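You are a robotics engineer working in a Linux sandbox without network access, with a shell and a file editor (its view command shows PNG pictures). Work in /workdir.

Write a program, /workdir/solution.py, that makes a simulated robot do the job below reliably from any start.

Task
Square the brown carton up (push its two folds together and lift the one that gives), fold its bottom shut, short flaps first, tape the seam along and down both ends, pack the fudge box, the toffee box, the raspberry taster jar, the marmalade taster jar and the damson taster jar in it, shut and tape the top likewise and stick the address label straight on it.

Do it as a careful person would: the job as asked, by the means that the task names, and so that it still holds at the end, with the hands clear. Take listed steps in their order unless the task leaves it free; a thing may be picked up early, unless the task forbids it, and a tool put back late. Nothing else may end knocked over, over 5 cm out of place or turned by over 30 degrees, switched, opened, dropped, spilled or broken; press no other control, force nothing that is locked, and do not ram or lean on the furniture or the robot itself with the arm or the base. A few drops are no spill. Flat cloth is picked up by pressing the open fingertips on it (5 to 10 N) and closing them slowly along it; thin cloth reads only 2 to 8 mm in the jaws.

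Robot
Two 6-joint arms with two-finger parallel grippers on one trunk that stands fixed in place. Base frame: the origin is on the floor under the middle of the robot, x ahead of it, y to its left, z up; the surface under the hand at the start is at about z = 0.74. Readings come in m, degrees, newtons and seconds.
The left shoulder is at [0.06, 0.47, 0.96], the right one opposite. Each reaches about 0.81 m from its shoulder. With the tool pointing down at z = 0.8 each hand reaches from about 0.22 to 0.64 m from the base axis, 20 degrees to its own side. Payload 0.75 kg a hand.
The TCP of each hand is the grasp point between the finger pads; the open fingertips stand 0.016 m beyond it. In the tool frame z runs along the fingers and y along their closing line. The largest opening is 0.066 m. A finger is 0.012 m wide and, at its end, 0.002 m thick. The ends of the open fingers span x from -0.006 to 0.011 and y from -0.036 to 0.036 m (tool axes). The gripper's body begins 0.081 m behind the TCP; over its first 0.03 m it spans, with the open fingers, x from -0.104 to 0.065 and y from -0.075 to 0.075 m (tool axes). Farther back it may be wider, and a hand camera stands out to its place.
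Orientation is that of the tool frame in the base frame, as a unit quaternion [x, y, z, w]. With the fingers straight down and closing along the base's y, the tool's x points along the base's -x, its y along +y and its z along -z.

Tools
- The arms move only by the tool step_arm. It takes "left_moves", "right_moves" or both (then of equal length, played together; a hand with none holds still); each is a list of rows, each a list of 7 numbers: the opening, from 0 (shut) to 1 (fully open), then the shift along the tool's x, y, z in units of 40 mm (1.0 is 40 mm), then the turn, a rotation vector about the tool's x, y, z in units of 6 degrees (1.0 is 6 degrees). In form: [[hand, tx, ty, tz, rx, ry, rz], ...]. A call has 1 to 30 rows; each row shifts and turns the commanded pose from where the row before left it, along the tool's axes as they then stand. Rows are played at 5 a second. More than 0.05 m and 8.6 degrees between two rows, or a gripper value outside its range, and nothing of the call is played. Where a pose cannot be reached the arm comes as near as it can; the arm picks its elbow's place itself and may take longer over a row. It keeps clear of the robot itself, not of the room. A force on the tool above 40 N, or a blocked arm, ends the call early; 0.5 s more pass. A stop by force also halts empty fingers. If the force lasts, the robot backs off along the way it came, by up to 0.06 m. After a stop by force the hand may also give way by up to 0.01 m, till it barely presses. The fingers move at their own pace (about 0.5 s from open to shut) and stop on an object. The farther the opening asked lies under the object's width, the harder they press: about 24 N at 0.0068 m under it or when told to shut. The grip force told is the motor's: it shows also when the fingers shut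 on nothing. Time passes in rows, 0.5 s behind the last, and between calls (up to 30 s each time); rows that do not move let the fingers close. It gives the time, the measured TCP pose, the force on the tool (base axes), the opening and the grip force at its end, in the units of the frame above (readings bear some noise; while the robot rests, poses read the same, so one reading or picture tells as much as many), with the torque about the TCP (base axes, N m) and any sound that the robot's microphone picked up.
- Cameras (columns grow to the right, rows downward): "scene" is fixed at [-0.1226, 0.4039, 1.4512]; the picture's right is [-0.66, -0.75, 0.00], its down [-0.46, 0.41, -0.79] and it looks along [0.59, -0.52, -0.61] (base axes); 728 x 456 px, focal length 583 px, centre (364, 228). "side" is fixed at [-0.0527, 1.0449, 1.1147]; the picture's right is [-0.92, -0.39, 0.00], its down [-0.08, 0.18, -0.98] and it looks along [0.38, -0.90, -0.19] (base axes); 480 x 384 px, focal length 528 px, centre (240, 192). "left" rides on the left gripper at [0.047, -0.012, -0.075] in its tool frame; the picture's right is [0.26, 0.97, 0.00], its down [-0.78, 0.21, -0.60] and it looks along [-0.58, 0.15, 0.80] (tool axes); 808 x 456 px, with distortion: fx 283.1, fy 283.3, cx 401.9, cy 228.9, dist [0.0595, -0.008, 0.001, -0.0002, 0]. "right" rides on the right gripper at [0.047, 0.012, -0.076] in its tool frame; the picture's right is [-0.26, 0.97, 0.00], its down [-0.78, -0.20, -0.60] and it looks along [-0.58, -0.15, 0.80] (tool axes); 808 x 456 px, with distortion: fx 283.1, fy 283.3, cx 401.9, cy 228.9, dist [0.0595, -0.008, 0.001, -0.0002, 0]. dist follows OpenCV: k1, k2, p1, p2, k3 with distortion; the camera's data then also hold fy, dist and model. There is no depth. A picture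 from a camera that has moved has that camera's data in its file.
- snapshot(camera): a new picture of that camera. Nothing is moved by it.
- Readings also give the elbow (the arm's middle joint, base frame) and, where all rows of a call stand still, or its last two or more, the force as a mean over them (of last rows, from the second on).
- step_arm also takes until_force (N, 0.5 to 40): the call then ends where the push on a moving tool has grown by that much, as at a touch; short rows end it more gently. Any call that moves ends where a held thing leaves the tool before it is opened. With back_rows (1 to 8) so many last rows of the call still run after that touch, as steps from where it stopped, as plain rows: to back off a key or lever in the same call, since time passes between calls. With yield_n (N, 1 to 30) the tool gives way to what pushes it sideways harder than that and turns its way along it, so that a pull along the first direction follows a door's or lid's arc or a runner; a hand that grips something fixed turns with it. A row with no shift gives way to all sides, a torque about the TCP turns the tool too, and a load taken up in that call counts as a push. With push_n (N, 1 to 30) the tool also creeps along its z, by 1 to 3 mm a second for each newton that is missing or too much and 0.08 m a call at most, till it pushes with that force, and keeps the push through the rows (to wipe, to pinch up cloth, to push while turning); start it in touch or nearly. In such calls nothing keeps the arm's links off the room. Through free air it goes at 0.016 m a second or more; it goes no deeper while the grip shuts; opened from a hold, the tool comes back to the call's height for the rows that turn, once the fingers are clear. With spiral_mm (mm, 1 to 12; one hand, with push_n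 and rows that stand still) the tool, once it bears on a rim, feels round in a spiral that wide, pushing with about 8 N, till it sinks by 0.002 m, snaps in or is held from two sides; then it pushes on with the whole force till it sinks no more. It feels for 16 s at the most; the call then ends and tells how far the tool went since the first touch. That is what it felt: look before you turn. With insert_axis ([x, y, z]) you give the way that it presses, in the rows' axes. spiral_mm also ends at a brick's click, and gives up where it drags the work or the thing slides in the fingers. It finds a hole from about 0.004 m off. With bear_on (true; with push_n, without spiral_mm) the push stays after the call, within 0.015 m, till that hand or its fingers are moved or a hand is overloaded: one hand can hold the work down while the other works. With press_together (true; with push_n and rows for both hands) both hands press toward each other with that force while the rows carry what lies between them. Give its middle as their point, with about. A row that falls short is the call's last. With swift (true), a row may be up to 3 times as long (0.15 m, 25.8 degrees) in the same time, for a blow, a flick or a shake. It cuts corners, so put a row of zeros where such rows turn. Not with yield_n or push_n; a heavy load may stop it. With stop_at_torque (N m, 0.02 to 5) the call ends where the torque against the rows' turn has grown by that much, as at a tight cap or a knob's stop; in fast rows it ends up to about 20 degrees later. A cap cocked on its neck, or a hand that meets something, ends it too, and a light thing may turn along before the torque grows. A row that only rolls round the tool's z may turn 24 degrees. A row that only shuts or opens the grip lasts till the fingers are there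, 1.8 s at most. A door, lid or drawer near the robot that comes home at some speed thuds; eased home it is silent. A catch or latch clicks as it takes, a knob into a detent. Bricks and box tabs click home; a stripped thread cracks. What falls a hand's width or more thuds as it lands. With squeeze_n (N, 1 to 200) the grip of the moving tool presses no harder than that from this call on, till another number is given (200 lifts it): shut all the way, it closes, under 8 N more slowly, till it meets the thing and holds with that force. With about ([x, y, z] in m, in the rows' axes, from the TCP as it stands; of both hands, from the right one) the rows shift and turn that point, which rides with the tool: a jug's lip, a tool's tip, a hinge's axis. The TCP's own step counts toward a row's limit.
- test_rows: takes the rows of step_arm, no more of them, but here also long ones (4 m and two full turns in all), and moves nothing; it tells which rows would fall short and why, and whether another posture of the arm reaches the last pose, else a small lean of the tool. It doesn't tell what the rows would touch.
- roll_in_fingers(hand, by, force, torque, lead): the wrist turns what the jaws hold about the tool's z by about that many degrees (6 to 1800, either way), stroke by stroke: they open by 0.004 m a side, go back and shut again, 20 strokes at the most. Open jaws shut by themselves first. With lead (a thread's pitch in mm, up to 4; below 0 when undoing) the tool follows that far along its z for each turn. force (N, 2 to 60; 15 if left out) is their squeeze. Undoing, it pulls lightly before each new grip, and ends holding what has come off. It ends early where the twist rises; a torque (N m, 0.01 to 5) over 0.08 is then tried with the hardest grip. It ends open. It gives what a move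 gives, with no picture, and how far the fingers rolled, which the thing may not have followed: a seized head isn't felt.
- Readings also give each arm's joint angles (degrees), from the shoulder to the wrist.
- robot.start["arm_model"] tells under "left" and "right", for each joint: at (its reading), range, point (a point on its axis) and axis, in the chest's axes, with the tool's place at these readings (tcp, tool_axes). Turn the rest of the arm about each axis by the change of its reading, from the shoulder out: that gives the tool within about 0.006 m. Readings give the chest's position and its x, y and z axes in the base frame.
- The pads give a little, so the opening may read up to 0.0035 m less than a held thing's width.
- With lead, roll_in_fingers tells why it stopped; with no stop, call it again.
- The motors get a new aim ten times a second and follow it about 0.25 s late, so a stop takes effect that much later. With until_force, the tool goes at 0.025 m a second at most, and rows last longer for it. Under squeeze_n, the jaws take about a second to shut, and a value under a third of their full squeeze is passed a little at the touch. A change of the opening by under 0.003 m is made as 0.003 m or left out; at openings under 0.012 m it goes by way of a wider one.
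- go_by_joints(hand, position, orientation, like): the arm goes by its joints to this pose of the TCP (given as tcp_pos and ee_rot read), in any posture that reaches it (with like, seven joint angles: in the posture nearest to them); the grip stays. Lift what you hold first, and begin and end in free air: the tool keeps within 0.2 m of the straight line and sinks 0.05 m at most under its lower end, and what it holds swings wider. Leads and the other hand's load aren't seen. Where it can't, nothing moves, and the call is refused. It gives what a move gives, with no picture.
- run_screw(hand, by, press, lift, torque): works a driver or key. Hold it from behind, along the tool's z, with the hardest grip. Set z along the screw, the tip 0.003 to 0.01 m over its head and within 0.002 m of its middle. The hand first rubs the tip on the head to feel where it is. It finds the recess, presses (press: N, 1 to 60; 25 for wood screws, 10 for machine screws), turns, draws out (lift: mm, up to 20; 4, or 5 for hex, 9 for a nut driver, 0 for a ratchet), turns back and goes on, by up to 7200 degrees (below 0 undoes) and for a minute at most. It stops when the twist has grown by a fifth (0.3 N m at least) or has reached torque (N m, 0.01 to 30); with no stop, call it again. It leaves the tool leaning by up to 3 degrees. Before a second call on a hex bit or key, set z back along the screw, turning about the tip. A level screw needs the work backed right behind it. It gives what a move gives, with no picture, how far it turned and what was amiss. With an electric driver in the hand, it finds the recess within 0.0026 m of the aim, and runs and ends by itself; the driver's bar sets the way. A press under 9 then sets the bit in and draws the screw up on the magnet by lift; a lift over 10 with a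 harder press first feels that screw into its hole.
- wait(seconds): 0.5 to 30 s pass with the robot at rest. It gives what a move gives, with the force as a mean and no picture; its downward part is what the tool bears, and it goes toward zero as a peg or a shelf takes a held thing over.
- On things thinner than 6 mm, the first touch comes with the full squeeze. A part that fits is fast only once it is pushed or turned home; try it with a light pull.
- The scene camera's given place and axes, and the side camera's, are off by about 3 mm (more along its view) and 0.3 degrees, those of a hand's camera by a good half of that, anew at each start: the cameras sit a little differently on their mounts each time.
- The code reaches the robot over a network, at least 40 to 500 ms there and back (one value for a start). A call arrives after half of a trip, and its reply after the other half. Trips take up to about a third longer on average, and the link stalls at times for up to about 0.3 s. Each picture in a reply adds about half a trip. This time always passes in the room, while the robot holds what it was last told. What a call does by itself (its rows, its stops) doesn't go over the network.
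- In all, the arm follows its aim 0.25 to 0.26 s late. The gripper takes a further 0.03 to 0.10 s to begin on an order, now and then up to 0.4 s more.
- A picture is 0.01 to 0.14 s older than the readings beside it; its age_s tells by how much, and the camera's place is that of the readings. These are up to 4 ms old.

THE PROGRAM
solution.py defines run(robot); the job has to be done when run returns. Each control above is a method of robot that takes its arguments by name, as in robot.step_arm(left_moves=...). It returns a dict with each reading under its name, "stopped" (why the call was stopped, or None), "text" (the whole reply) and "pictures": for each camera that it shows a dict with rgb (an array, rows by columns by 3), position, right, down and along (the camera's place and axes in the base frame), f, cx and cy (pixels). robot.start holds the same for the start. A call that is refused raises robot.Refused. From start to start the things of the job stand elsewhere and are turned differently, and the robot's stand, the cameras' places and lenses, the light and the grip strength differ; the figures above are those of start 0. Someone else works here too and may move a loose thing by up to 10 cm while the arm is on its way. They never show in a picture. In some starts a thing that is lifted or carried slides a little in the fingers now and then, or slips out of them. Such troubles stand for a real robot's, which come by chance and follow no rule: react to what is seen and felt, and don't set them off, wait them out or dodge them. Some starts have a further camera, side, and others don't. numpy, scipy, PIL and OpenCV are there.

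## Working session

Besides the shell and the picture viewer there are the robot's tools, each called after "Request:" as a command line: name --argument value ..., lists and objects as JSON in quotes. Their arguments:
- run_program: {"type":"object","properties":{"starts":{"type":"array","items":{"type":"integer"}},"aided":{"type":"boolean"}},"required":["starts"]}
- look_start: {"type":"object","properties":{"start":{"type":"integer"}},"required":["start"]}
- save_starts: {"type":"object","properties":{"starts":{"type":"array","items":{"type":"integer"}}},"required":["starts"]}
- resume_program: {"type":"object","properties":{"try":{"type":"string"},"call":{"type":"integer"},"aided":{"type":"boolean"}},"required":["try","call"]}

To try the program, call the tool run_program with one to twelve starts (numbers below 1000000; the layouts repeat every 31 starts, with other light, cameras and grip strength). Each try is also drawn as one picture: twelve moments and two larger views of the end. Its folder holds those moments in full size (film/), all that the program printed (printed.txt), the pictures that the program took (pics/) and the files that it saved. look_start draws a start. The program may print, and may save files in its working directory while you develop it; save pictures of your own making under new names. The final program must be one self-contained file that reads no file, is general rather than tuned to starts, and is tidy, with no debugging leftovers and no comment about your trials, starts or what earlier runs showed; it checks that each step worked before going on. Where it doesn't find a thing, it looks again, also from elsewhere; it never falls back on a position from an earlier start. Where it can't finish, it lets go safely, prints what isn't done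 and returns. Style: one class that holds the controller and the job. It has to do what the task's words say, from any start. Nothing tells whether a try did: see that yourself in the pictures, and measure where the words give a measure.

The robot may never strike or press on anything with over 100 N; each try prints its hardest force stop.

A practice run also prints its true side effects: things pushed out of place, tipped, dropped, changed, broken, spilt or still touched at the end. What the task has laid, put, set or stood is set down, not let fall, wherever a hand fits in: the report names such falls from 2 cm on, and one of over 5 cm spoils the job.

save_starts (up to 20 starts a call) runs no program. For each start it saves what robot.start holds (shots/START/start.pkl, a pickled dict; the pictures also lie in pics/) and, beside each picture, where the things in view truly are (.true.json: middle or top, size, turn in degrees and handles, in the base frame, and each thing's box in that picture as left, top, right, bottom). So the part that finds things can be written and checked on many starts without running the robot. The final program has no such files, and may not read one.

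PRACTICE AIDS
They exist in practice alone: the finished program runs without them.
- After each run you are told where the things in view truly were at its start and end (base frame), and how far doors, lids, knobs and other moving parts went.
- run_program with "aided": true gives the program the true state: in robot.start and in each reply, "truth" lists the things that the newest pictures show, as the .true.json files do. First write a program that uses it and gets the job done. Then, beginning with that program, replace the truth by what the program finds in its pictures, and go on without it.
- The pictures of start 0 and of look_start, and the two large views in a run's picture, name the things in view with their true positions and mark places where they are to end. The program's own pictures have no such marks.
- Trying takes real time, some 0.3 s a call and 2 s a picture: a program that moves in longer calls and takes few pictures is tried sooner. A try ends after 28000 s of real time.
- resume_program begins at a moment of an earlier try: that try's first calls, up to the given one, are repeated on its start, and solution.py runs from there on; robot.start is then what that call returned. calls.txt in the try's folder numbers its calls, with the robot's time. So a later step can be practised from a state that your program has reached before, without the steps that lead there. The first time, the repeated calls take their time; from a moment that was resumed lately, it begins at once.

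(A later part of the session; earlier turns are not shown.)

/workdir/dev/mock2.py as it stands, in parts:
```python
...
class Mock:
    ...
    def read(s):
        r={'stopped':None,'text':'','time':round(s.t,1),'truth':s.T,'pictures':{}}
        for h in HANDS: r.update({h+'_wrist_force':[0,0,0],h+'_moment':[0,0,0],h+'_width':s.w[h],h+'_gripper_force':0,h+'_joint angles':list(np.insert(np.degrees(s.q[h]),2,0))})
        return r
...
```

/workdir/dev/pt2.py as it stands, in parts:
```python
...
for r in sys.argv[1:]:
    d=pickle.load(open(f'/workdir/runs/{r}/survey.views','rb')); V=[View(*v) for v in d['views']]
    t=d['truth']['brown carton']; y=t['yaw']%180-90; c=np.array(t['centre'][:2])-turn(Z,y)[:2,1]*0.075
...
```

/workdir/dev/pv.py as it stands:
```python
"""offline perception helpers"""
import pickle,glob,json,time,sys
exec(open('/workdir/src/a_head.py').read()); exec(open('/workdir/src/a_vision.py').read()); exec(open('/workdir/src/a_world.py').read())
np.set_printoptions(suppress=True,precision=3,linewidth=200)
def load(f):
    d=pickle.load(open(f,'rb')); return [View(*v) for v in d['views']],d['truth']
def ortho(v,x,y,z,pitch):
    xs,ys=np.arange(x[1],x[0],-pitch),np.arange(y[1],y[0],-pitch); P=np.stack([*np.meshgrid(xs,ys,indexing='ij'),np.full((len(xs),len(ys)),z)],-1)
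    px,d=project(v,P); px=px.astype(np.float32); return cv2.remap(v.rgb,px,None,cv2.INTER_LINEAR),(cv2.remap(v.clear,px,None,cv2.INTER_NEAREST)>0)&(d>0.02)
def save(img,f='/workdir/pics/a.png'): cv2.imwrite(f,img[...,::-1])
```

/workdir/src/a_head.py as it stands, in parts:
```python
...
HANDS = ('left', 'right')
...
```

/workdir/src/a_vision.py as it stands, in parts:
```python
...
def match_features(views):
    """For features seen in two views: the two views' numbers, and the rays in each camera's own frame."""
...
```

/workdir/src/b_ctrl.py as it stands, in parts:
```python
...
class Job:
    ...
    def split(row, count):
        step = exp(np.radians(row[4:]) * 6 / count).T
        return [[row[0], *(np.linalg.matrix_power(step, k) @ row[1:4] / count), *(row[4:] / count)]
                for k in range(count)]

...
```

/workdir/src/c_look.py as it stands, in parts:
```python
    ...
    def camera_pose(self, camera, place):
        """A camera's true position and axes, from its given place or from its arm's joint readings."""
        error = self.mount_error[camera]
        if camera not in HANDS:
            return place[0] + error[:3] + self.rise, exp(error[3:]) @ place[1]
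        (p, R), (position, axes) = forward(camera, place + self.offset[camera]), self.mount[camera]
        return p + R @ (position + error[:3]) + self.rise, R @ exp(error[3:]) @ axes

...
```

```bash
cd /workdir; cat dev/devtail.py; cat dev/pf.py
```

```text
# ------------------------------------------------------------------ dev harness
import pickle, os, sys, time, traceback
sys.path.insert(0,'/workdir/dev')
np.set_printoptions(suppress=True,precision=4,linewidth=200)
TN={'tape gun':'red tape gun','label':'address label','carton':'brown carton'}
def rigid(t,X_):
    if X_ is None: return t
    a,d=X_; R=turn(Z,a); t=dict(t)
    for k in('centre','top'):
        if k in t: t[k]=(R@t[k]+d).tolist()
    if t.get('handles'): t['handles']=[(R@h+d).tolist() for h in t['handles']]
    if 'yaw' in t: t['yaw']=t['yaw']+a
    return t
def mm(v): return str(np.round(np.asarray(v)*1000).astype(int).tolist()).replace(' ','')
class Count:
    def __init__(s,robot): s.sounds=''; s.r=robot; s.n=0; s.start=robot.start; s.Refused=robot.Refused; s.truth={t['name']:t for t in robot.start.get('truth',[])}; s.fresh={}
    def __getattr__(s,name):
        f=getattr(s.r,name)
        def g(**kw):
            s.n+=1; r=f(**kw)
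            if name=='snapshot': T={t['name']:rigid(t,s.job.frame) for t in r.get('truth',[])}; s.truth.update(T); s.fresh.update(T)
            elif name=='step_arm':
                s.fresh={}; s.sounds+=r['text'].partition('heard:')[2].partition('\n')[0].replace(' ','')+'.'
                ex=[l for l in r['text'].split('\n') if l and not l.startswith(('time','left_','right_','chest','left joints','right joints','heard: rip','heard: snap','stops so far'))]
                if ex: s.job.log('   !',' '.join(ex)[:200])
            return r
        return g
class Dev(Job):
    cams={}; keep=(); shift=np.zeros(2); cheat=False; stage=0; stop=None; frame=None
    def __init__(s,robot,ck=None):
        s.mock=type(robot).__name__=='Mock'
        if ck: robot.start=dict(robot.start,**{k:v for k,v in pickle.load(open(f'/workdir/runs/{ck.split("/")[0]}/first.pkl','rb')).items()}) if not s.mock else robot.start
        if not s.mock: pickle.dump({k:robot.start[k] for k in ('pictures','arm_model')},open('first.pkl','wb'))
        super().__init__(Count(robot)); s.robot.job=s; s.tag=''
        if ck:
            d=pickle.load(open(f'/workdir/runs/{ck}.ck','rb')); s.robot.n=d.pop('calls'); s.robot.truth=d.pop('truth')
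            for k,v in d.items(): setattr(s,k,s.thaw(v))
            if s.mock: robot.set(s.command,s.aim); s.reading=robot.read()
        if s.mock: robot.job=s
    def log(s,*a):
        t=f"{s.robot.n} {s.reading['time']:.0f}s "+' '.join(map(str,a))
        if s.mock: print(t)
        else: open('log.txt','a').write(t+'\n')
    def debug(s,*a):
        if not(s.mock and a[0] in('rips','tape')): s.log(*a)
    def freeze(s,v):
        if isinstance(v,tuple) and hasattr(v,'_fields'): return ('@',type(v).__name__,[s.freeze(x) for x in v])
        if isinstance(v,dict): return {k:s.freeze(x) for k,x in v.items()}
        if isinstance(v,list): return [s.freeze(x) for x in v]
        return v
    def thaw(s,v):
        if isinstance(v,tuple) and len(v)==3 and isinstance(v[0],str) and v[0]=='@': return globals()[v[1]](*[s.thaw(x) for x in v[2]])
        if isinstance(v,dict): return {k:s.thaw(x) for k,x in v.items()}
        if isinstance(v,list): return [s.thaw(x) for x in v]
        return v
    def save(s,name):
        if s.mock: return
        d={k:s.freeze(v) for k,v in s.__dict__.items() if k not in('robot','mock','cams','keep','cheat','stop','last','report','budget','tries')}; d['calls']=s.robot.n; d['truth']=s.robot.truth
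        pickle.dump(d,open(name+'.ck','wb')); s.log('CK',name)
    def keep_views(s,file,views,**more):
        if not s.mock: pickle.dump(dict(views=[tuple(v) for v in views],truth=dict(s.robot.fresh or s.robot.truth),shift=s.shift,**more),open(file+".views",'wb'))
    def snap(s,*cams):
        for c in cams: s.robot.snapshot(camera=c)
    def mark(s,tag):
        s.tag=tag; o=tag
        if s.mock: return
        for h in HANDS: o+=f" {h[0]}{mm(s.point(h,s.contact[h]))} b{mm(s.behind(h))}"+(f" w{s.width(h)*1000:.1f}" if 0.002<s.width(h)<0.064 else '')
        s.snap(*s.cams.get(tag,s.cams.get('*',())))
        T=s.robot.fresh; o+=' |'
        for n,t in sorted(T.items()):
            if 'now' in t and 'carton' in n and abs(t['now'])>0.9 and 'back wall' not in n: o+=f" {'w' if 'wall' in n else ''.join(w[0] for w in n.split()[2:4])}={t['now']:.0f}"
        c=T.get('brown carton')
        if c: o+=f" c{mm(c['centre'])} y{c['yaw']:.0f} t{c['tilt']}"
        s.log(o,s.robot.sounds.strip('.').upper() if s.robot.sounds.strip('.') else ''); s.robot.sounds=''
        if tag in s.keep: s.save(f"{s.stage}_{tag.replace(' ','_')}")
        if tag==s.stop: raise Stop('stop')
    report=False
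    def note(s,place):
        if s.report and not s.mock: s.gun_report(f'{place[0]*1000:.0f},{place[1]*1000:.0f}')
    def gun_true(s,cam='scene'):
        s.snap(cam); t=s.robot.fresh.get('red tape gun'); p,R=s.pose('right'); G0=R@s.gun_axes
        if s.mock or not t: return s.point('right',s.contact['right']),G0
        c=np.array(t['centre']); hv=np.array(t['handles'][0])-c
        def res(w):
            G=G0@exp(w); return np.r_[(G@[-0.0937,-0.0165,0]-hv)/0.0005,((math.degrees(math.atan2(G[1,0],G[0,0]))-t['yaw']+180)%360-180)/0.4*math.hypot(G[0,0],G[1,0]),(math.degrees(math.acos(G[2,2]))-t['tilt'])/0.4,w*3]
        G=G0@exp(least_squares(res,np.zeros(3)).x); return c+G@ROLLER+np.r_[s.shift,0],G
    def force(s,h,at):
        q=s.joints(h); _,_,pts,ax=linkage(h,q+s.offset[h]); Jv=np.cross(ax,at-pts); tau=(s.command[h]-q-s.trim[h])*STIFFNESS; w=1/(PLAY*STIFFNESS+0.03)
        return np.linalg.lstsq(Jv*w[:,None],tau*w,rcond=None)[0]
    def gun_report(s,tag,cam='scene'):
        snd=s.robot.sounds.upper().replace('.',''); s.robot.sounds=''; r,G=s.gun_true(cam); Q=turn(Z,s.yaw); A=Q.T@G; m=s.point('right',s.contact['right'])
        s.log(f"{tag} roller{mm(Q.T@(r-s.rim))} model{mm(Q.T@(m-r))} lean {math.degrees(math.atan2(A[1,0],-A[2,0])):.0f} axis{np.round(np.degrees(A[1:,2])).astype(int)} F{np.round(Q.T@s.force('right',r)).astype(int)} w{s.width('right')*1000:.1f}{snd}")
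    # ---- perception against the truth
    def true_pose(s,name,kind,T):
        t=T.get(TN.get(name,name))
        if kind=='standing':
            t=T.get('brown carton inside')
            return t and (np.array(t['top'][:2])+s.shift,t['yaw']%180-90)
        if not t: return None
        c,y=np.array(t['centre'][:2])+s.shift,t['yaw']
        if name in('label','carton'): y=y%180-90
        if name=='address label': y=y-90
        if kind=='flat': c=c-turn(Z,y)[:2,1]*0.075
        if kind=='tube': c=c-turn(Z,y)[:2,1]*0.15*cos(T.get('brown carton left wall',{}).get('now',83))
        return c,y
    def study(s):
        if not s.mock:
            super().study(); T=s.robot.truth
            if T:
                N=[n for n in (*GOODS,'label','tape gun') if s.true_pose(n,'',T)]; A=np.array([s.true_pose(n,'',T)[0] for n in N]); B=np.array([s.places[n][0] for n in N])
                r=least_squares(lambda x:(A@turn(Z,x[0])[:2,:2].T+x[1:]-B).ravel(),np.zeros(3),loss='soft_l1',f_scale=0.002); s.frame=(r.x[0],np.r_[r.x[1:],0]); s.log('frame',round(r.x[0],1),mm(r.x[1:]),mm(r.fun)); s.robot.truth={n:rigid(t,s.frame) for n,t in T.items()}
            return
        L=pickle.load(open('/workdir/dev/layouts.pkl','rb'))[s.robot.r.i]
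        for n,(c,y) in L.items(): s.record(n.replace('flat ',''),c,y)
        s.record_leaflet((max(0.675,max(L[n][0][0] for n in GOODS)+0.055),-0.25),0,0.44)
        G=GRID; s.room=np.minimum(np.minimum(G[...,0]-max(0.2,L['flat carton'][0][0]-0.2),G[...,1]+0.5),np.hypot(G[...,0]-0.61,G[...,1]-L['label'][0][1]-0.33)-0.11)
        s.travel(**{h:Aim(*forward(h,np.radians(SURVEY[-1])),1.0) for h in HANDS})
    def calibrate(s,views):
        views=super().calibrate(views); s.keep_views('survey',views,mount=s.mount); s.log('calibrated',*[np.degrees(s.offset[h]).round(1) for h in HANDS]); return views
    def pictures(s,*cameras):
        if s.mock: s.follow({h:[s.aim[h]] for h in HANDS if h in cameras}); return []
        s.last=super().pictures(*cameras); return s.last
    def find(s,name,model,target,yaw,turns,hands,from_here=False):
        if s.mock:
            if not from_here: a=s.view_aims(hands,target,0,0.3 if name in GOODS else 0.34); len(a)==len(hands) or s.log('WARN view',name); s.travel(**a)
            return Fit(np.array(target[:2]),s.places[name][1] if name in GOODS else yaw,1,1,1),[]
        kind='' if name!='carton' else 'flat' if model.colour else 'tube' if len(model.blocks)==4 else 'standing'
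        try: found,views=super().find(name,model,target,yaw,turns,hands,from_here)
        except Mishap:
            s.keep_views(f'find{s.robot.n:04}',s.last,name=name,kind=kind,model=s.freeze(model),guess=(target,yaw,turns),flaps=s.flaps); s.log('WARN not found',name); raise
        s.keep_views(f'find{s.robot.n:04}',views,name=name,kind=kind,model=s.freeze(model),guess=(target,yaw,turns),flaps=s.flaps)
        tr=s.true_pose(name,kind,s.robot.fresh); o=f"find {name[:9]} {kind} moved{mm(found.place-target[:2])} q{np.round(found[2:],2)}"
        if tr:
            e,ey=found.place-tr[0],(found.yaw-tr[1]+90)%180-90 if turns else 0; o+=f" err{mm(e)} {ey:.1f}"
            if np.linalg.norm(e)>0.008 or abs(ey)>4:
                o='WARN '+o
                if s.cheat and kind!='tube': found=found._replace(place=tr[0],yaw=tr[1])
        s.log(o); return found,views
    def locate_carton(s,*flaps):
        if s.mock: return s.find('carton',None,s.rim-Z*0.02,s.yaw,0,HANDS)
        super().locate_carton(*flaps)
        if flaps: s.log('  flaps',s.flaps,mm(s.rim),round(s.yaw,1),{''.join(w[0] for w in n.split()[2:4]):round(t['now']) for n,t in s.robot.fresh.items() if 'flap' in n})
    def locate_tube(s):
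        if s.mock: return s.find('carton',None,np.r_[s.places['tube'][0],TABLE+0.1],0,0,HANDS)
        super().locate_tube(); tr=s.true_pose('carton','tube',s.robot.fresh); s.log('  tube',s.opened,s.robot.fresh.get('brown carton left wall',{}).get('now'),tr and mm(s.places['tube'][0]-tr[0]))
    def see_gun(s):
        return s.mock or super().see_gun()
    def dab(s,*a):
        super().dab(*a)
        if s.mock: s.rips=99
    def check(s,condition,complaint):
        if s.mock and 'in the fingers' in complaint: return
        if not condition and not s.mock: s.log('  check:',complaint,*[mm(s.behind(h))+f'w{s.width(h)*1000:.0f}' for h in HANDS])
        super().check(condition,complaint)
    def pose(s,h): return s.aim[h][:2] if s.mock and hasattr(s,'aim') else super().pose(h)
    def carry(s,name,w):
        a=s.places[name][0]; r=super().carry(name,w)
        if r: s.log('carried',name[:3],w,mm(a/10),mm(s.places[name][0]/10))
        return r
    def drag(s,name,w):
        a=s.places[name][0]; r=super().drag(name,w)
        if r: s.log('dragged',name[:3],w,mm(a/10),mm(s.places[name][0]/10))
        return r
    def recover(s,mishap):
        s.log('WARN recover',s.tag,mishap); s.snap('scene')
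        if s.mock: raise Stop(mishap)
        s.budget-=1
        if s.budget<0: raise Stop('too many mishaps')
        super().recover(mishap)
    def pack_next(s):
        super().pack_next()
        if not s.mock:
            s.snap('scene'); s.log('  goods',*[f"{n[:3]}{mm(turn(Z,s.yaw).T@(np.array(t['centre'])+np.r_[s.shift,0]-s.rim))}y{t['yaw']:.0f}t{t['tilt']}" for n,t in s.robot.fresh.items() if n in s.packed])
    def go(s,last=None):
        try:
            S=s.steps()
            while s.stage<len(S) and s.stage!=last:
                f=S[s.stage][1]; s.log('== stage',s.stage,f.__name__); s.attempt(f,s.tries); s.stage+=1; s.save(f'{s.stage}')
            print('done',s.stage)
        except (Exception,Stop) as e:
            s.log('WARN failed',s.stage,s.tag,traceback.format_exc() if not isinstance(e,(Mishap,Stop)) else f"{e} @ {[f.name for f in traceback.extract_tb(e.__traceback__)][-4:]}"); print('failed',s.stage,s.tag,repr(e)); s.snap('scene','left','right')
    tries=3; budget=7
class Stop(BaseException): pass
"""refit a saved find: pf.py [-d] files"""
exec(open('/workdir/dev/pv.py').read())
def thaw(v):
    if isinstance(v,tuple) and len(v)==3 and isinstance(v[0],str) and v[0]=='@': return globals()[v[1]](*[thaw(x) for x in v[2]])
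    if isinstance(v,list): return [thaw(x) for x in v]
    return v
def overlay(V,m,F,W=520):
    out=[]
    for v in V:
        P,w=samples(m,0.008); P0=P; P=placed(P,np.array([[*F.place,math.radians(F.yaw)]]))[0]
        ok=in_sight(P0,spin(2,-math.radians(F.yaw))@(v.position-[*F.place,0]),m.blocks); px,d=project(v,P)
        im=(v.rgb*(0.6+0.4*v.clear[...,None])).astype(np.uint8)
        for p in px[ok&(d>0.03)]: cv2.circle(im,tuple(int(x) for x in p),1,(0,255,255),-1)
        out.append(cv2.resize(im,(W,int(W*456/808)),interpolation=cv2.INTER_AREA))
    return np.hstack(out)
def truepose(d):
    T,n,k,sh=d['truth'],d['name'],d['kind'],d['shift']
    if k=='standing':
        t=T.get('brown carton inside'); return t and (np.array(t['top'][:2])+sh,t['yaw']%180-90)
    t=T.get({'tape gun':'red tape gun','label':'address label','carton':'brown carton'}.get(n,n))
    if not t: return None
    c,y=np.array(t['centre'][:2])+sh,t['yaw']
    if n in('label','carton'): y=y%180-90
    return (c-turn(Z,y)[:2,1]*0.075 if k=='flat' else c),y
if __name__=='__main__':
    rows=[]
    for f in [a for a in sys.argv[1:] if a[0]!='-']:
        d=pickle.load(open(f,'rb')); V=[View(*v) for v in d['views']]; m=thaw(d['model']); t,y,tu=d['guess']
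        F=fit(V,m,(*t[:2],y),(0.11,0.11,tu)); tr=truepose(d)
        print(f[-28:],d['name'],d['kind'],F.place,round(F.yaw,1),np.round(F[2:],2),tr and ((F.place-tr[0])*1000).round(),tr and round(F.yaw-tr[1],1),[np.round(fit([v],m,(*F.place,F.yaw),(0,0,0),0)[2::2],2) for v in V])
        if '-d' in sys.argv: rows.append(overlay(V,m,F))
    if rows: w=max(r.shape[1] for r in rows); save(np.vstack([np.pad(r,((0,0),(0,w-r.shape[1]),(0,0))) for r in rows]))
```

```bash
cd /workdir; grep -h "  flaps" runs/074_*/log.txt | cut -c1-200; for r in 2 55; do grep -n "find carton standing" runs/074_start$r/log.txt; done; python3 dev/pf.py -d runs/074_start2/find0375.views runs/074_start8/find0041.views 2>&1 | cut -c1-300; cat dev/pv.py
```

```text
200 324s   flaps {'left': 0, 'right': 0, 'far': 0, 'near': 0} [374,0,917] -0.4 {'rb': 0, 'lb': 0, 'fb': 0, 'bb': 0, 'rt': 0}
392 677s   flaps {'left': 90, 'right': 90, 'far': 75, 'near': 30} [364,-96,917] 49.4 {'fb': 90, 'lb': 90, 'bb': 90, 'rb': 90, 'ft': 1}
403 689s   flaps {'left': 90, 'right': 90, 'far': 90, 'near': 55} [364,-96,917] 49.2 {'fb': 90, 'lb': 90, 'bb': 90, 'rb': 90, 'ft': 1}
417 716s   flaps {'left': 90, 'right': 90, 'far': 90, 'near': 60} [372,-98,917] 49.4 {'lb': 90, 'fb': 90, 'bb': 90, 'rb': 90, 'lt': 0}
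282 396s   flaps {'left': 0, 'right': 0, 'far': -15, 'near': 0} [371,1,917] 0.6 {'lb': 0, 'rb': 0, 'fb': 0, 'bb': 0, 'lt': -1}
488 736s   flaps {'left': 90, 'right': 90, 'far': 90, 'near': 55} [373,-87,917] 51.3 {'lb': 90, 'fb': 90, 'bb': 90, 'rb': 90, 'ft': 1}
499 746s   flaps {'left': 90, 'right': 90, 'far': 90, 'near': 55} [373,-87,917] 51.2 {'fb': 90, 'lb': 90, 'bb': 90, 'rb': 90, 'ft': 1}
514 772s   flaps {'left': 90, 'right': 90, 'far': 75, 'near': -75} [386,-67,917] 50.7 {'lb': 90, 'bb': 90, 'fb': 90, 'rb': 90, 'lt': -1}
530 797s   flaps {'left': 90, 'right': 90, 'far': -50, 'near': 60} [390,-66,917] 51.2 {'lb': 90, 'fb': 90, 'bb': 90, 'rb': 90, 'lt': -1}
540 807s   flaps {'left': 90, 'right': 90, 'far': -55, 'near': 60} [390,-66,917] 51.0 {'lb': 90, 'fb': 90, 'bb': 90, 'rb': 90, 'lt': -1}
554 828s   flaps {'left': 90, 'right': 90, 'far': -40, 'near': 60} [390,-66,917] 51.1 {'lb': 90, 'fb': 90, 'bb': 90, 'rb': 90, 'lt': -1}
570 854s   flaps {'left': 90, 'right': 90, 'far': -55, 'near': 60} [390,-66,917] 51.2 {'lb': 90, 'fb': 90, 'bb': 90, 'rb': 90, 'lt': -1}
304 388s   flaps {'left': 0, 'right': 0, 'far': 0, 'near': 0} [374,1,917] 0.2 {'rb': 0, 'lb': 0, 'fb': 0, 'bb': 0, 'rt': 0}
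512 705s   flaps {'left': 90, 'right': 90, 'far': 75, 'near': 90} [365,-95,917] 47.0 {'fb': 90, 'lb': 90, 'bb': 90, 'rb': 90, 'ft': 1}
523 713s   flaps {'left': 90, 'right': 90, 'far': 75, 'near': 90} [364,-95,917] 46.8 {'fb': 90, 'lb': 90, 'bb': 90, 'rb': 90, 'ft': 1}
538 740s   flaps {'left': 90, 'right': 90, 'far': 70, 'near': 90} [365,-96,917] 48.2 {'lb': 90, 'fb': 90, 'bb': 90, 'rb': 90, 'lt': 0}
171 290s   flaps {'left': 0, 'right': 0, 'far': 0, 'near': 0} [374,-2,917] 0.7 {'rb': 0, 'lb': 0, 'fb': 0, 'bb': 0, 'rt': 0}
375 663s   flaps {'left': 90, 'right': 90, 'far': -35, 'near': 70} [367,-94,917] 47.4 {'lb': 90, 'fb': 90, 'bb': 90, 'rb': 90, 'ft': 1}
386 675s   flaps {'left': 90, 'right': 90, 'far': -35, 'near': 70} [367,-94,917] 47.5 {'fb': 90, 'lb': 90, 'bb': 90, 'rb': 90, 'ft': 1}
401 704s   flaps {'left': 90, 'right': 90, 'far': 0, 'near': 70} [355,-107,917] 46.2 {'fb': 90, 'lb': 90, 'bb': 90, 'rb': 90, 'lt': 0}
411 716s   flaps {'left': 90, 'right': 90, 'far': -35, 'near': 65} [354,-108,917] 47.4 {'lb': 90, 'fb': 90, 'bb': 90, 'rb': 90, 'lt': 0}
426 741s   flaps {'left': 90, 'right': 90, 'far': 50, 'near': 90} [350,-111,917] 46.6 {'lb': 90, 'fb': 90, 'bb': 90, 'rb': 90, 'lt': 0}
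164 236s   flaps {'left': 0, 'right': 0, 'far': 0, 'near': 0} [368,0,917] 0.2 {'rb': 0, 'lb': 0, 'fb': 0, 'bb': 0, 'rt': 0}
400 625s   flaps {'left': 90, 'right': 90, 'far': 75, 'near': 90} [366,-103,917] 47.8 {'fb': 90, 'lb': 90, 'bb': 90, 'rb': 90, 'ft': 1}
411 634s   flaps {'left': 90, 'right': 90, 'far': 75, 'near': 90} [366,-103,917] 47.6 {'fb': 90, 'lb': 90, 'bb': 90, 'rb': 90, 'ft': 1}
425 662s   flaps {'left': 90, 'right': 90, 'far': 75, 'near': -5} [370,-101,917] 48.3 {'lb': 90, 'fb': 90, 'bb': 90, 'rb': 90, 'lt': 0}
440 684s   flaps {'left': 90, 'right': 90, 'far': 75, 'near': -10} [388,-84,917] 47.5 {'lb': 90, 'fb': 90, 'bb': 90, 'rb': 90, 'lt': 0}
207 323s   flaps {'left': 0, 'right': 0, 'far': -5, 'near': 0} [374,-2,917] 0.6 {'lb': 0, 'rb': 0, 'fb': 0, 'bb': 0, 'lt': 0}
420 702s   flaps {'left': 90, 'right': 90, 'far': 75, 'near': 90} [361,-94,917] 49.9 {'fb': 90, 'lb': 90, 'bb': 90, 'rb': 90, 'ft': 0}
431 714s   flaps {'left': 90, 'right': 90, 'far': 75, 'near': 90} [361,-94,917] 50.3 {'fb': 90, 'lb': 90, 'bb': 90, 'rb': 90, 'ft': 0}
446 745s   flaps {'left': 90, 'right': 90, 'far': 75, 'near': 65} [361,-98,917] 49.2 {'lb': 90, 'fb': 90, 'bb': 90, 'rb': 90, 'lt': 0}
235 404s   flaps {'left': 0, 'right': 0, 'far': 0, 'near': 0} [372,0,917] 0.7 {'lb': 0, 'rb': 0, 'fb': 0, 'bb': 0, 'rt': 0}
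432 784s   flaps {'left': 90, 'right': 90, 'far': 90, 'near': 55} [367,-99,917] 47.1 {'fb': 90, 'lb': 90, 'bb': 90, 'rb': 90, 'ft': 1}
443 797s   flaps {'left': 90, 'right': 90, 'far': 90, 'near': 55} [367,-99,917] 46.9 {'fb': 90, 'lb': 90, 'bb': 90, 'rb': 90, 'ft': 1}
457 830s   flaps {'left': 90, 'right': 90, 'far': 90, 'near': 55} [377,-100,917] 46.7 {'lb': 90, 'fb': 90, 'bb': 90, 'rb': 90, 'lt': 0}
472 859s   flaps {'left': 90, 'right': 90, 'far': 75, 'near': -5} [384,-80,917] 48.0 {'lb': 90, 'fb': 90, 'bb': 90, 'rb': 90, 'lt': 0}
41:171 290s find carton standing moved[4,-2] q[0.23 0.   1.3 ] err[2,-1] -0.3
45:191 324s find carton standing moved[0,0] q[0.23 0.   1.08] err[2,0] -0.8
77:375 663s find carton standing moved[2,-1] q[0.24 0.   0.86] err[3,-2] -0.5
82:386 675s find carton standing moved[0,0] q[0.25 0.   0.97] err[3,0] -0.7
86:401 704s find carton standing moved[-12,-13] q[0.19 0.   1.06] err[4,-1] -2.1
90:411 716s find carton standing moved[0,-2] q[0.22 0.   0.95] err[5,-2] -0.1
94:426 741s find carton standing moved[-4,-4] q[0.19 0.   1.01] err[3,-3] -0.2
55:235 404s find carton standing moved[2,-1] q[0.18 0.   0.89] err[1,-1] 0.5
59:256 440s find carton standing moved[-1,-1] q[0.16 0.   1.11] err[3,-1] -0.3
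91:432 784s find carton standing moved[3,-3] q[0.19 0.   0.65] err[3,-1] -1.4
96:443 797s find carton standing moved[0,0] q[0.22 0.   0.6 ] err[3,-1] -1.4
100:457 830s find carton standing moved[9,-1] q[0.21 0.   0.75] err[4,0] -1.6
104:472 859s find carton standing moved[10,19] q[0.13 0.   0.99] err[5,3] -1.6
ns/074_start2/find0375.views carton standing [ 0.366 -0.096] 47.5 [0.24 0.   0.86] [ 3. -2.] -0.5 [array([0.17, 0.26]), array([0.21, 0.3 ]), array([0.3, 0.3])]
Traceback (most recent call last):
  File "/workdir/dev/pf.py", line 28, in <module>
    d=pickle.load(open(f,'rb')); V=[View(*v) for v in d['views']]; m=thaw(d['model']); t,y,tu=d['guess']
                  ~~~~^^^^^^^^
FileNotFoundError: [Errno 2] No such file or directory: 'runs/074_start8/find0041.views'
"""offline perception helpers"""
import pickle,glob,json,time,sys
exec(open('/workdir/src/a_head.py').read()); exec(open('/workdir/src/a_vision.py').read()); exec(open('/workdir/src/a_world.py').read())
np.set_printoptions(suppress=True,precision=3,linewidth=200)
def load(f):
    d=pickle.load(open(f,'rb')); return [View(*v) for v in d['views']],d['truth']
def ortho(v,x,y,z,pitch):
    xs,ys=np.arange(x[1],x[0],-pitch),np.arange(y[1],y[0],-pitch); P=np.stack([*np.meshgrid(xs,ys,indexing='ij'),np.full((len(xs),len(ys)),z)],-1)
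    px,d=project(v,P); px=px.astype(np.float32); return cv2.remap(v.rgb,px,None,cv2.INTER_LINEAR),(cv2.remap(v.clear,px,None,cv2.INTER_NEAREST)>0)&(d>0.02)
def save(img,f='/workdir/pics/a.png'): cv2.imwrite(f,img[...,::-1])
```

View /workdir/pics/a.png

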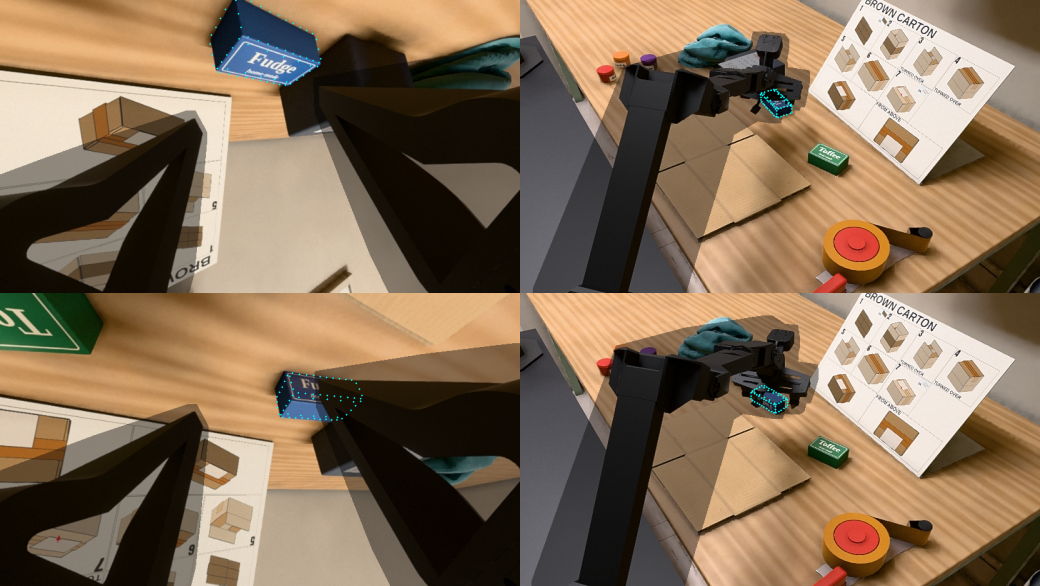

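```bash
cd /workdir; ls runs/074_start8/*.views | head -4; python3 dev/pf.py -d runs/074_start2/find0375.views runs/074_start55/find0432.views runs/074_start37/find0420.views $(ls runs/074_start8/find*.views | head -1) 2>&1 | cut -c1-300
```

```text
runs/074_start8/find0045.views
runs/074_start8/find0049.views
runs/074_start8/find0054.views
runs/074_start8/find0062.views
ns/074_start2/find0375.views carton standing [ 0.366 -0.096] 47.5 [0.24 0.   0.86] [ 3. -2.] -0.5 [array([0.17, 0.26]), array([0.21, 0.3 ]), array([0.3, 0.3])]
s/074_start55/find0432.views carton standing [ 0.367 -0.099] 46.8 [0.19 0.   0.65] [ 3. -1.] -1.4 [array([0.17, 0.26]), array([0.18, 0.3 ]), array([0.25, 0.09])]
s/074_start37/find0420.views carton standing [ 0.361 -0.095] 49.5 [0.18 0.   0.73] [-1. -1.] -0.2 [array([0.22, 0.26]), array([0.21, 0.3 ]), array([0.06, 0.17])]
ns/074_start8/find0045.views raspberry taster jar  [0.273 0.13 ] 0.0 [0.38 0.5  1.81] [-75.  74.] 88.1 [array([0.09, 0.81]), array([0.61, 1.  ])]
```

View /workdir/pics/a.png

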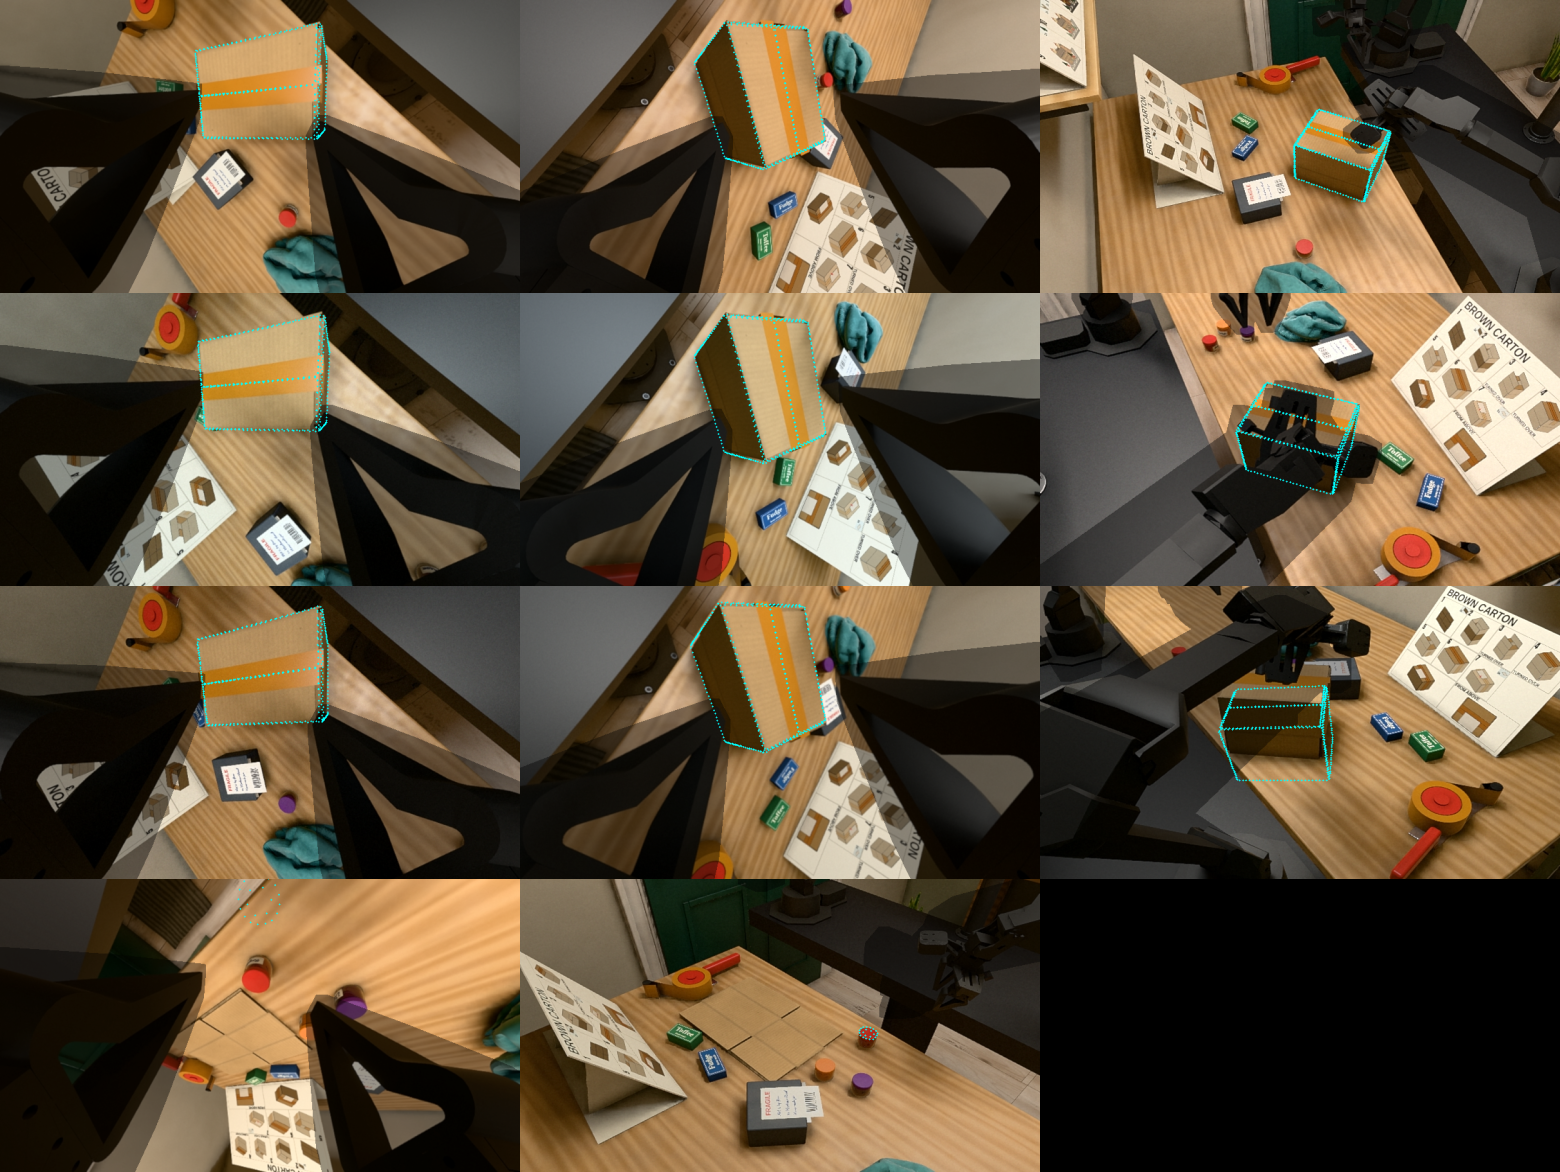

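```bash
cd /workdir; cat > /tmp/q.py <<'E'
exec(open('/workdir/dev/pv.py').read())
for f in sorted(glob.glob('/workdir/runs/07[14]*/1.ck')):
    d=pickle.load(open(f,'rb')); e=d['mount_error']['scene']
    V,T=load(f.replace('1.ck','survey.views')); a,b,r=match_features(V)
    print(f.split('/')[-2],(e[:3]*1000).round(1),np.degrees(e[3:]).round(2),len(a),(b==len(V)-1).sum(),np.bincount(a[b==len(V)-1]), V[-1].place[0].round(2), [(d['mount_error'][h][:3]*1000).round(1) for h in HANDS])
E
python3 /tmp/q.py; cat src/a_head.py | sed -n 1,120p
```

```text
071_start12 [-6.   3.7  1.7] [-0.29  0.28  0.12] 3427 338 [16 30 18 34 22 20 43  0 29  0  0  0 13 12 18 26 20 37] [-0.36  0.7   2.23] [array([ 0.6,  1.4, -0.3]), array([-0.6,  2.4,  2.5])]
071_start20 [-24.2  -0.2  -2.6] [ 0.07 -0.08  0.61] 3278 186 [ 0 10  0  0  0 11 19  0 19  0  0  0 12 12 28 30 25 20] [-0.14  1.25  1.91] [array([-1. ,  1.8,  3.1]), array([ 0.1, -0.8,  2.3])]
071_start24 [ 3.8  5.7 -0.8] [-0.09  0.32 -0.07] 3617 322 [ 0 62  0 49 12 26 41 11  0 17  0  0  0 14 17 20  0 53] [ 0.12 -0.72  1.42] [array([-0. ,  0.6,  2.1]), array([-2. ,  0.6,  2.5])]
071_start6 [-0.8  2.4 -0.4] [ 0.12 -0.09  0.91] 2878 414 [ 0 50  0 61 16 43 49 13 14  0 10  0 15  0 30 33 25 55] [-0.06  0.71  2.21] [array([1.8, 0.8, 0.2]), array([-0.9,  1.9, -3.3])]
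074_start11 [ 2.2 -0.8  1.1] [ 0.04 -0.15 -0.09] 2692 383 [ 0 43 20 42 15 46 20 26  0 36  0  0  0 16  0 47  0 72] [ 0.15 -0.75  1.5 ] [array([ 0.4, -1.6, -2.4]), array([-0.6,  0.2,  1.1])]
074_start14 [-125.3  125.7 -537.8] [ -0.01 -55.78   0.01] 3142 28 [ 0  0  0 12  0  0  0  0  0  0  0 16] [ 0.87 -0.41  1.61] [array([ 1.4,  0.5, -0.7]), array([-1. ,  1. ,  2.7])]
074_start19 [-2.1  6.   0.7] [-0.17  0.01  0.08] 2753 47 [ 0  0  0 11  0  0 12  0  0  0 24] [0.82 0.39 1.53] [array([1.2, 0.2, 1. ]), array([-0.3, -1.3,  2.7])]
074_start2 [ 1.  -1.7  0.2] [-0.11 -0.21 -0.21] 2608 77 [ 0  0  0  0  0  0 24  0 12  0 30 11] [0.69 0.58 1.85] [array([1.3, 0.4, 0.6]), array([ 1.8, -0.3, -1.1])]
074_start27 [-0.8  3.8  3. ] [-0.3  -0.38  0.05] 2546 347 [ 0 27  0 43  0 58  0 32  0 70  0 23  0 24  0 15  0 55] [ 0.21 -0.75  1.6 ] [array([ 1.4,  1.3, -0.5]), array([-1.1, -0.5,  1.4])]
074_start37 [ 77.5 -15.3  37.8] [ 4.59  5.52 -0.58] 3423 385 [16 42 50 38 11 37 14 22 19 17  0  0  0 14 24 13 40 28] [-0.03 -0.74  1.42] [array([ 2.6, -2.2,  0.9]), array([-0.7, -0.1,  0.9])]
074_start55 [-0.4  2.2 -7. ] [ 0.02  0.46 -0.11] 3754 695 [12 67  0 57 10 46 59 76  0 50 11 12 26 76 54 64 16 59] [ 0.17 -0.57  1.59] [array([-1.9, -1.5,  1.3]), array([ 0.9, -1.4,  2.8])]
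074_start8 [-46.8 -19.7  39.2] [ 4.8  -0.04 -3.67] 2429 20 [ 0  0  0  0  0  0  0  0  0  0 10  0  0  0  0 10] [0.94 0.39 1.44] [array([ 2.6, -1.2, -3.2]), array([2.1, 0.3, 0.3])]
"""Erects a carton, packs it, tapes it shut and labels it with two soft-jointed arms."""
import contextlib
import itertools
import math
from collections import namedtuple

import cv2
import numpy as np
from scipy.optimize import least_squares, minimize
from scipy.spatial.distance import cdist
from scipy.spatial.transform import Rotation
from scipy.stats import theilslopes

X, Y, Z = np.eye(3)
HANDS = ('left', 'right')
OTHER = {'left': 'right', 'right': 'left'}
SIDE = {'left': 1.0, 'right': -1.0}         # sign of y on the hand's own side

# The arm: six joints from the shoulder out.
LOW = np.radians([-170, -100, 5, -170, 10, -170])
HIGH = np.radians([170, 66, 170, 170, 123, 170])
PLAY = np.radians([0.15, 0.65, 0.48, 0.25, 0.28, 0.28])    # lag that friction leaves in each joint
STIFFNESS = np.array([100.0, 265.0, 240.0, 15.0, 37.0, 10.0])    # N m per radian
UPPER_ARM, FOREARM, WRIST = np.array([0.06, 0.0, 0.3]), 0.3, 0.1997
FLANGE = np.array([[0, 0, 1.0], [0, 1, 0], [-1, 0, 0]])
SPAN, TIP = 0.066, 0.016                    # largest opening; fingertips beyond the TCP

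# Usual errors of the joints' readings and of a hand camera's place and axes, and postures that show them.
JOINT_ERROR = np.array([0.015, 0.015, 0.015, 0.04, 0.04, 0.04])
MOUNT_ERROR = np.array([0.0025, 0.0025, 0.0025, 0.003, 0.003, 0.003])
SURVEY = [(45, 12, 78, 0, 80, 45), (50, 5, 80, -15, 100, 30), (45, -25, 120, 0, 55, 65), (30, 10, 85, 45, 40, 95),
          (-10, -10, 110, 40, 35, 115), (-10, 20, 70, 50, 105, 65), (-15, -10, 120, 45, 105, -20),
          (0, -25, 120, 20, 90, -35), (-10, -30, 120, 5, 65, -55)]
REST = (15, -15, 100, 0, 85, 15)

TABLE = 0.74
LENGTH, WIDTH, DEPTH, FLAP, BOARD = 0.21, 0.15, 0.101, 0.076, 0.0035      # the carton

# Where it is worked on.
PACKING, TAPING, TAPING_YAW = np.array([0.37, 0.0]), np.array([0.365, -0.095]), 50.0

# Its flaps: the way out, the hinge's distance from the middle and its depth under the rim.
FLAPS = {'left': (Y, LENGTH / 2, 0.004), 'right': (-Y, LENGTH / 2, 0.004),
         'far': (X, WIDTH / 2, 0.0), 'near': (-X, WIDTH / 2, 0.0)}
LONG = ('far', 'near')

# The tape gun in its own frame: x from the handle to the nose, y toward the blade.
ROLLER, HANDLE = np.array([0.141, -0.051, 0.0]), np.array([-0.046, -0.0165, -0.009])
GUN_MIDDLE = TABLE + 0.029      # the height of that frame while the gun lies on its side
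GUN_TILT, GUN_DROOP = 37, 3     # of the fingers toward its nose; of the lifted gun, until its handle meets the hand

# The seam is taped in four stretches. Each has a way for the roller to come by and places for it to press on, given
# along the seam, up from the rim and by the gun's lean; the way that it presses; and how often the tape rips on it.
Stretch = namedtuple('Stretch', 'way places along down rips')
END = LENGTH / 2 + 0.014
STRETCHES = (Stretch([(-END - 0.025, -0.04, 53), (-END - 0.012, -0.05, 54)],
                     [(-END, up, 55) for up in np.linspace(-0.05, -0.006, 5)], 6, 1.8, 3),
             Stretch([(-END - 0.006, 0.018, 40), (-0.1, 0.024, 15), (-0.099, 0.022, -10)],
                     [(along, 0.012, -10) for along in np.linspace(-0.099, -0.055, 5)], 0, 9, 3),
             Stretch([(-0.049, 0.022, -10)], [(along, 0.012, -10) for along in np.linspace(-0.049, 0.097, 14)], 0, 9, 9),
             Stretch([(0.11, 0.022, -25), (END + 0.01, 0.014, -48), (END + 0.009, -0.004, -67)],
                     [(END, up, -68 - up * 130) for up in np.linspace(-0.004, -0.048, 5)], -6, 1.8, 3))

# What is packed: its size, the squeeze that it bears, and the places for its kind in the order of filling.
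# A place lies along and across the carton; the hand tilts toward its camera and leans along the carton for it.
Good, Slot = namedtuple('Good', 'size squeeze slots'), namedtuple('Slot', 'along across tilt lean')
JAR = Good((0.044, 0.044, 0.042), 18, (Slot(-0.017, 0.047, 20, 0), Slot(-0.017, -0.045, -9, 0), Slot(0.011, 0.001, 5, 0)))
GOODS = {'fudge box': Good((0.085, 0.042, 0.028), 10, (Slot(-0.062, 0.012, 10, -23),)),
         'toffee box': Good((0.075, 0.045, 0.034), 10, (Slot(0.063, 0.014, 10, 23),)),
         'raspberry taster jar': JAR, 'marmalade taster jar': JAR, 'damson taster jar': JAR}
SWINGS = list(itertools.product(range(-50, 41, 10), (1, -1)))      # of the hand off the label's length; its camera's side
LABEL, FEEDER = (0.114, 0.076), 0.815       # the label's size, and its height where it is taken
TILTS = (0, 12, 24, 36, 48, -12)    # of the hand, for taking a thing from one spot to another
HOLD, FLOOR = 0.013, -0.092     # the fingertips under a thing's top; the carton's floor under its rim

# A place for the tool: position, axes, opening (None keeps it) and the force it is to exert.
Aim = namedtuple('Aim', 'p R grip push', defaults=(None, (0.0, 0.0, 0.0)))
Block = namedtuple('Block', 'centre R half')
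View = namedtuple('View', 'camera rgb lens distortion place position axes clear')
Colour = namedtuple('Colour', 'hue tolerance saturation value')
Model = namedtuple('Model', 'blocks rings spots colour least', defaults=((), (), None, 0.1))     # least: support of its edges
Fit = namedtuple('Fit', 'place yaw edges tint shown')
Grasp = namedtuple('Grasp', 'ease hand aim heading tilt')
EDGE = 0.03     # the slope in a picture's log brightness, a pixel, that counts as half an edge


def unit(v):
    v = np.asarray(v, float)
    return v / np.linalg.norm(v)


def turn(axis, degrees):
    return cv2.Rodrigues(unit(axis) * math.radians(degrees))[0]


def exp(vector):
    return cv2.Rodrigues(np.asarray(vector, float))[0]


def log(R):
    return Rotation.from_matrix(R).as_rotvec()


def frame(z, x=None, y=None):
    """Axes with the given z, and x or y as near as may be to the given one."""
    z = unit(z)
    if y is not None:
        x = np.cross(y, z)
    x = unit(x - z * np.dot(x, z))
    return np.column_stack([x, np.cross(z, x), z])


def sin(degrees):
    return math.sin(math.radians(degrees))


def cos(degrees):
    return math.cos(math.radians(degrees))
```

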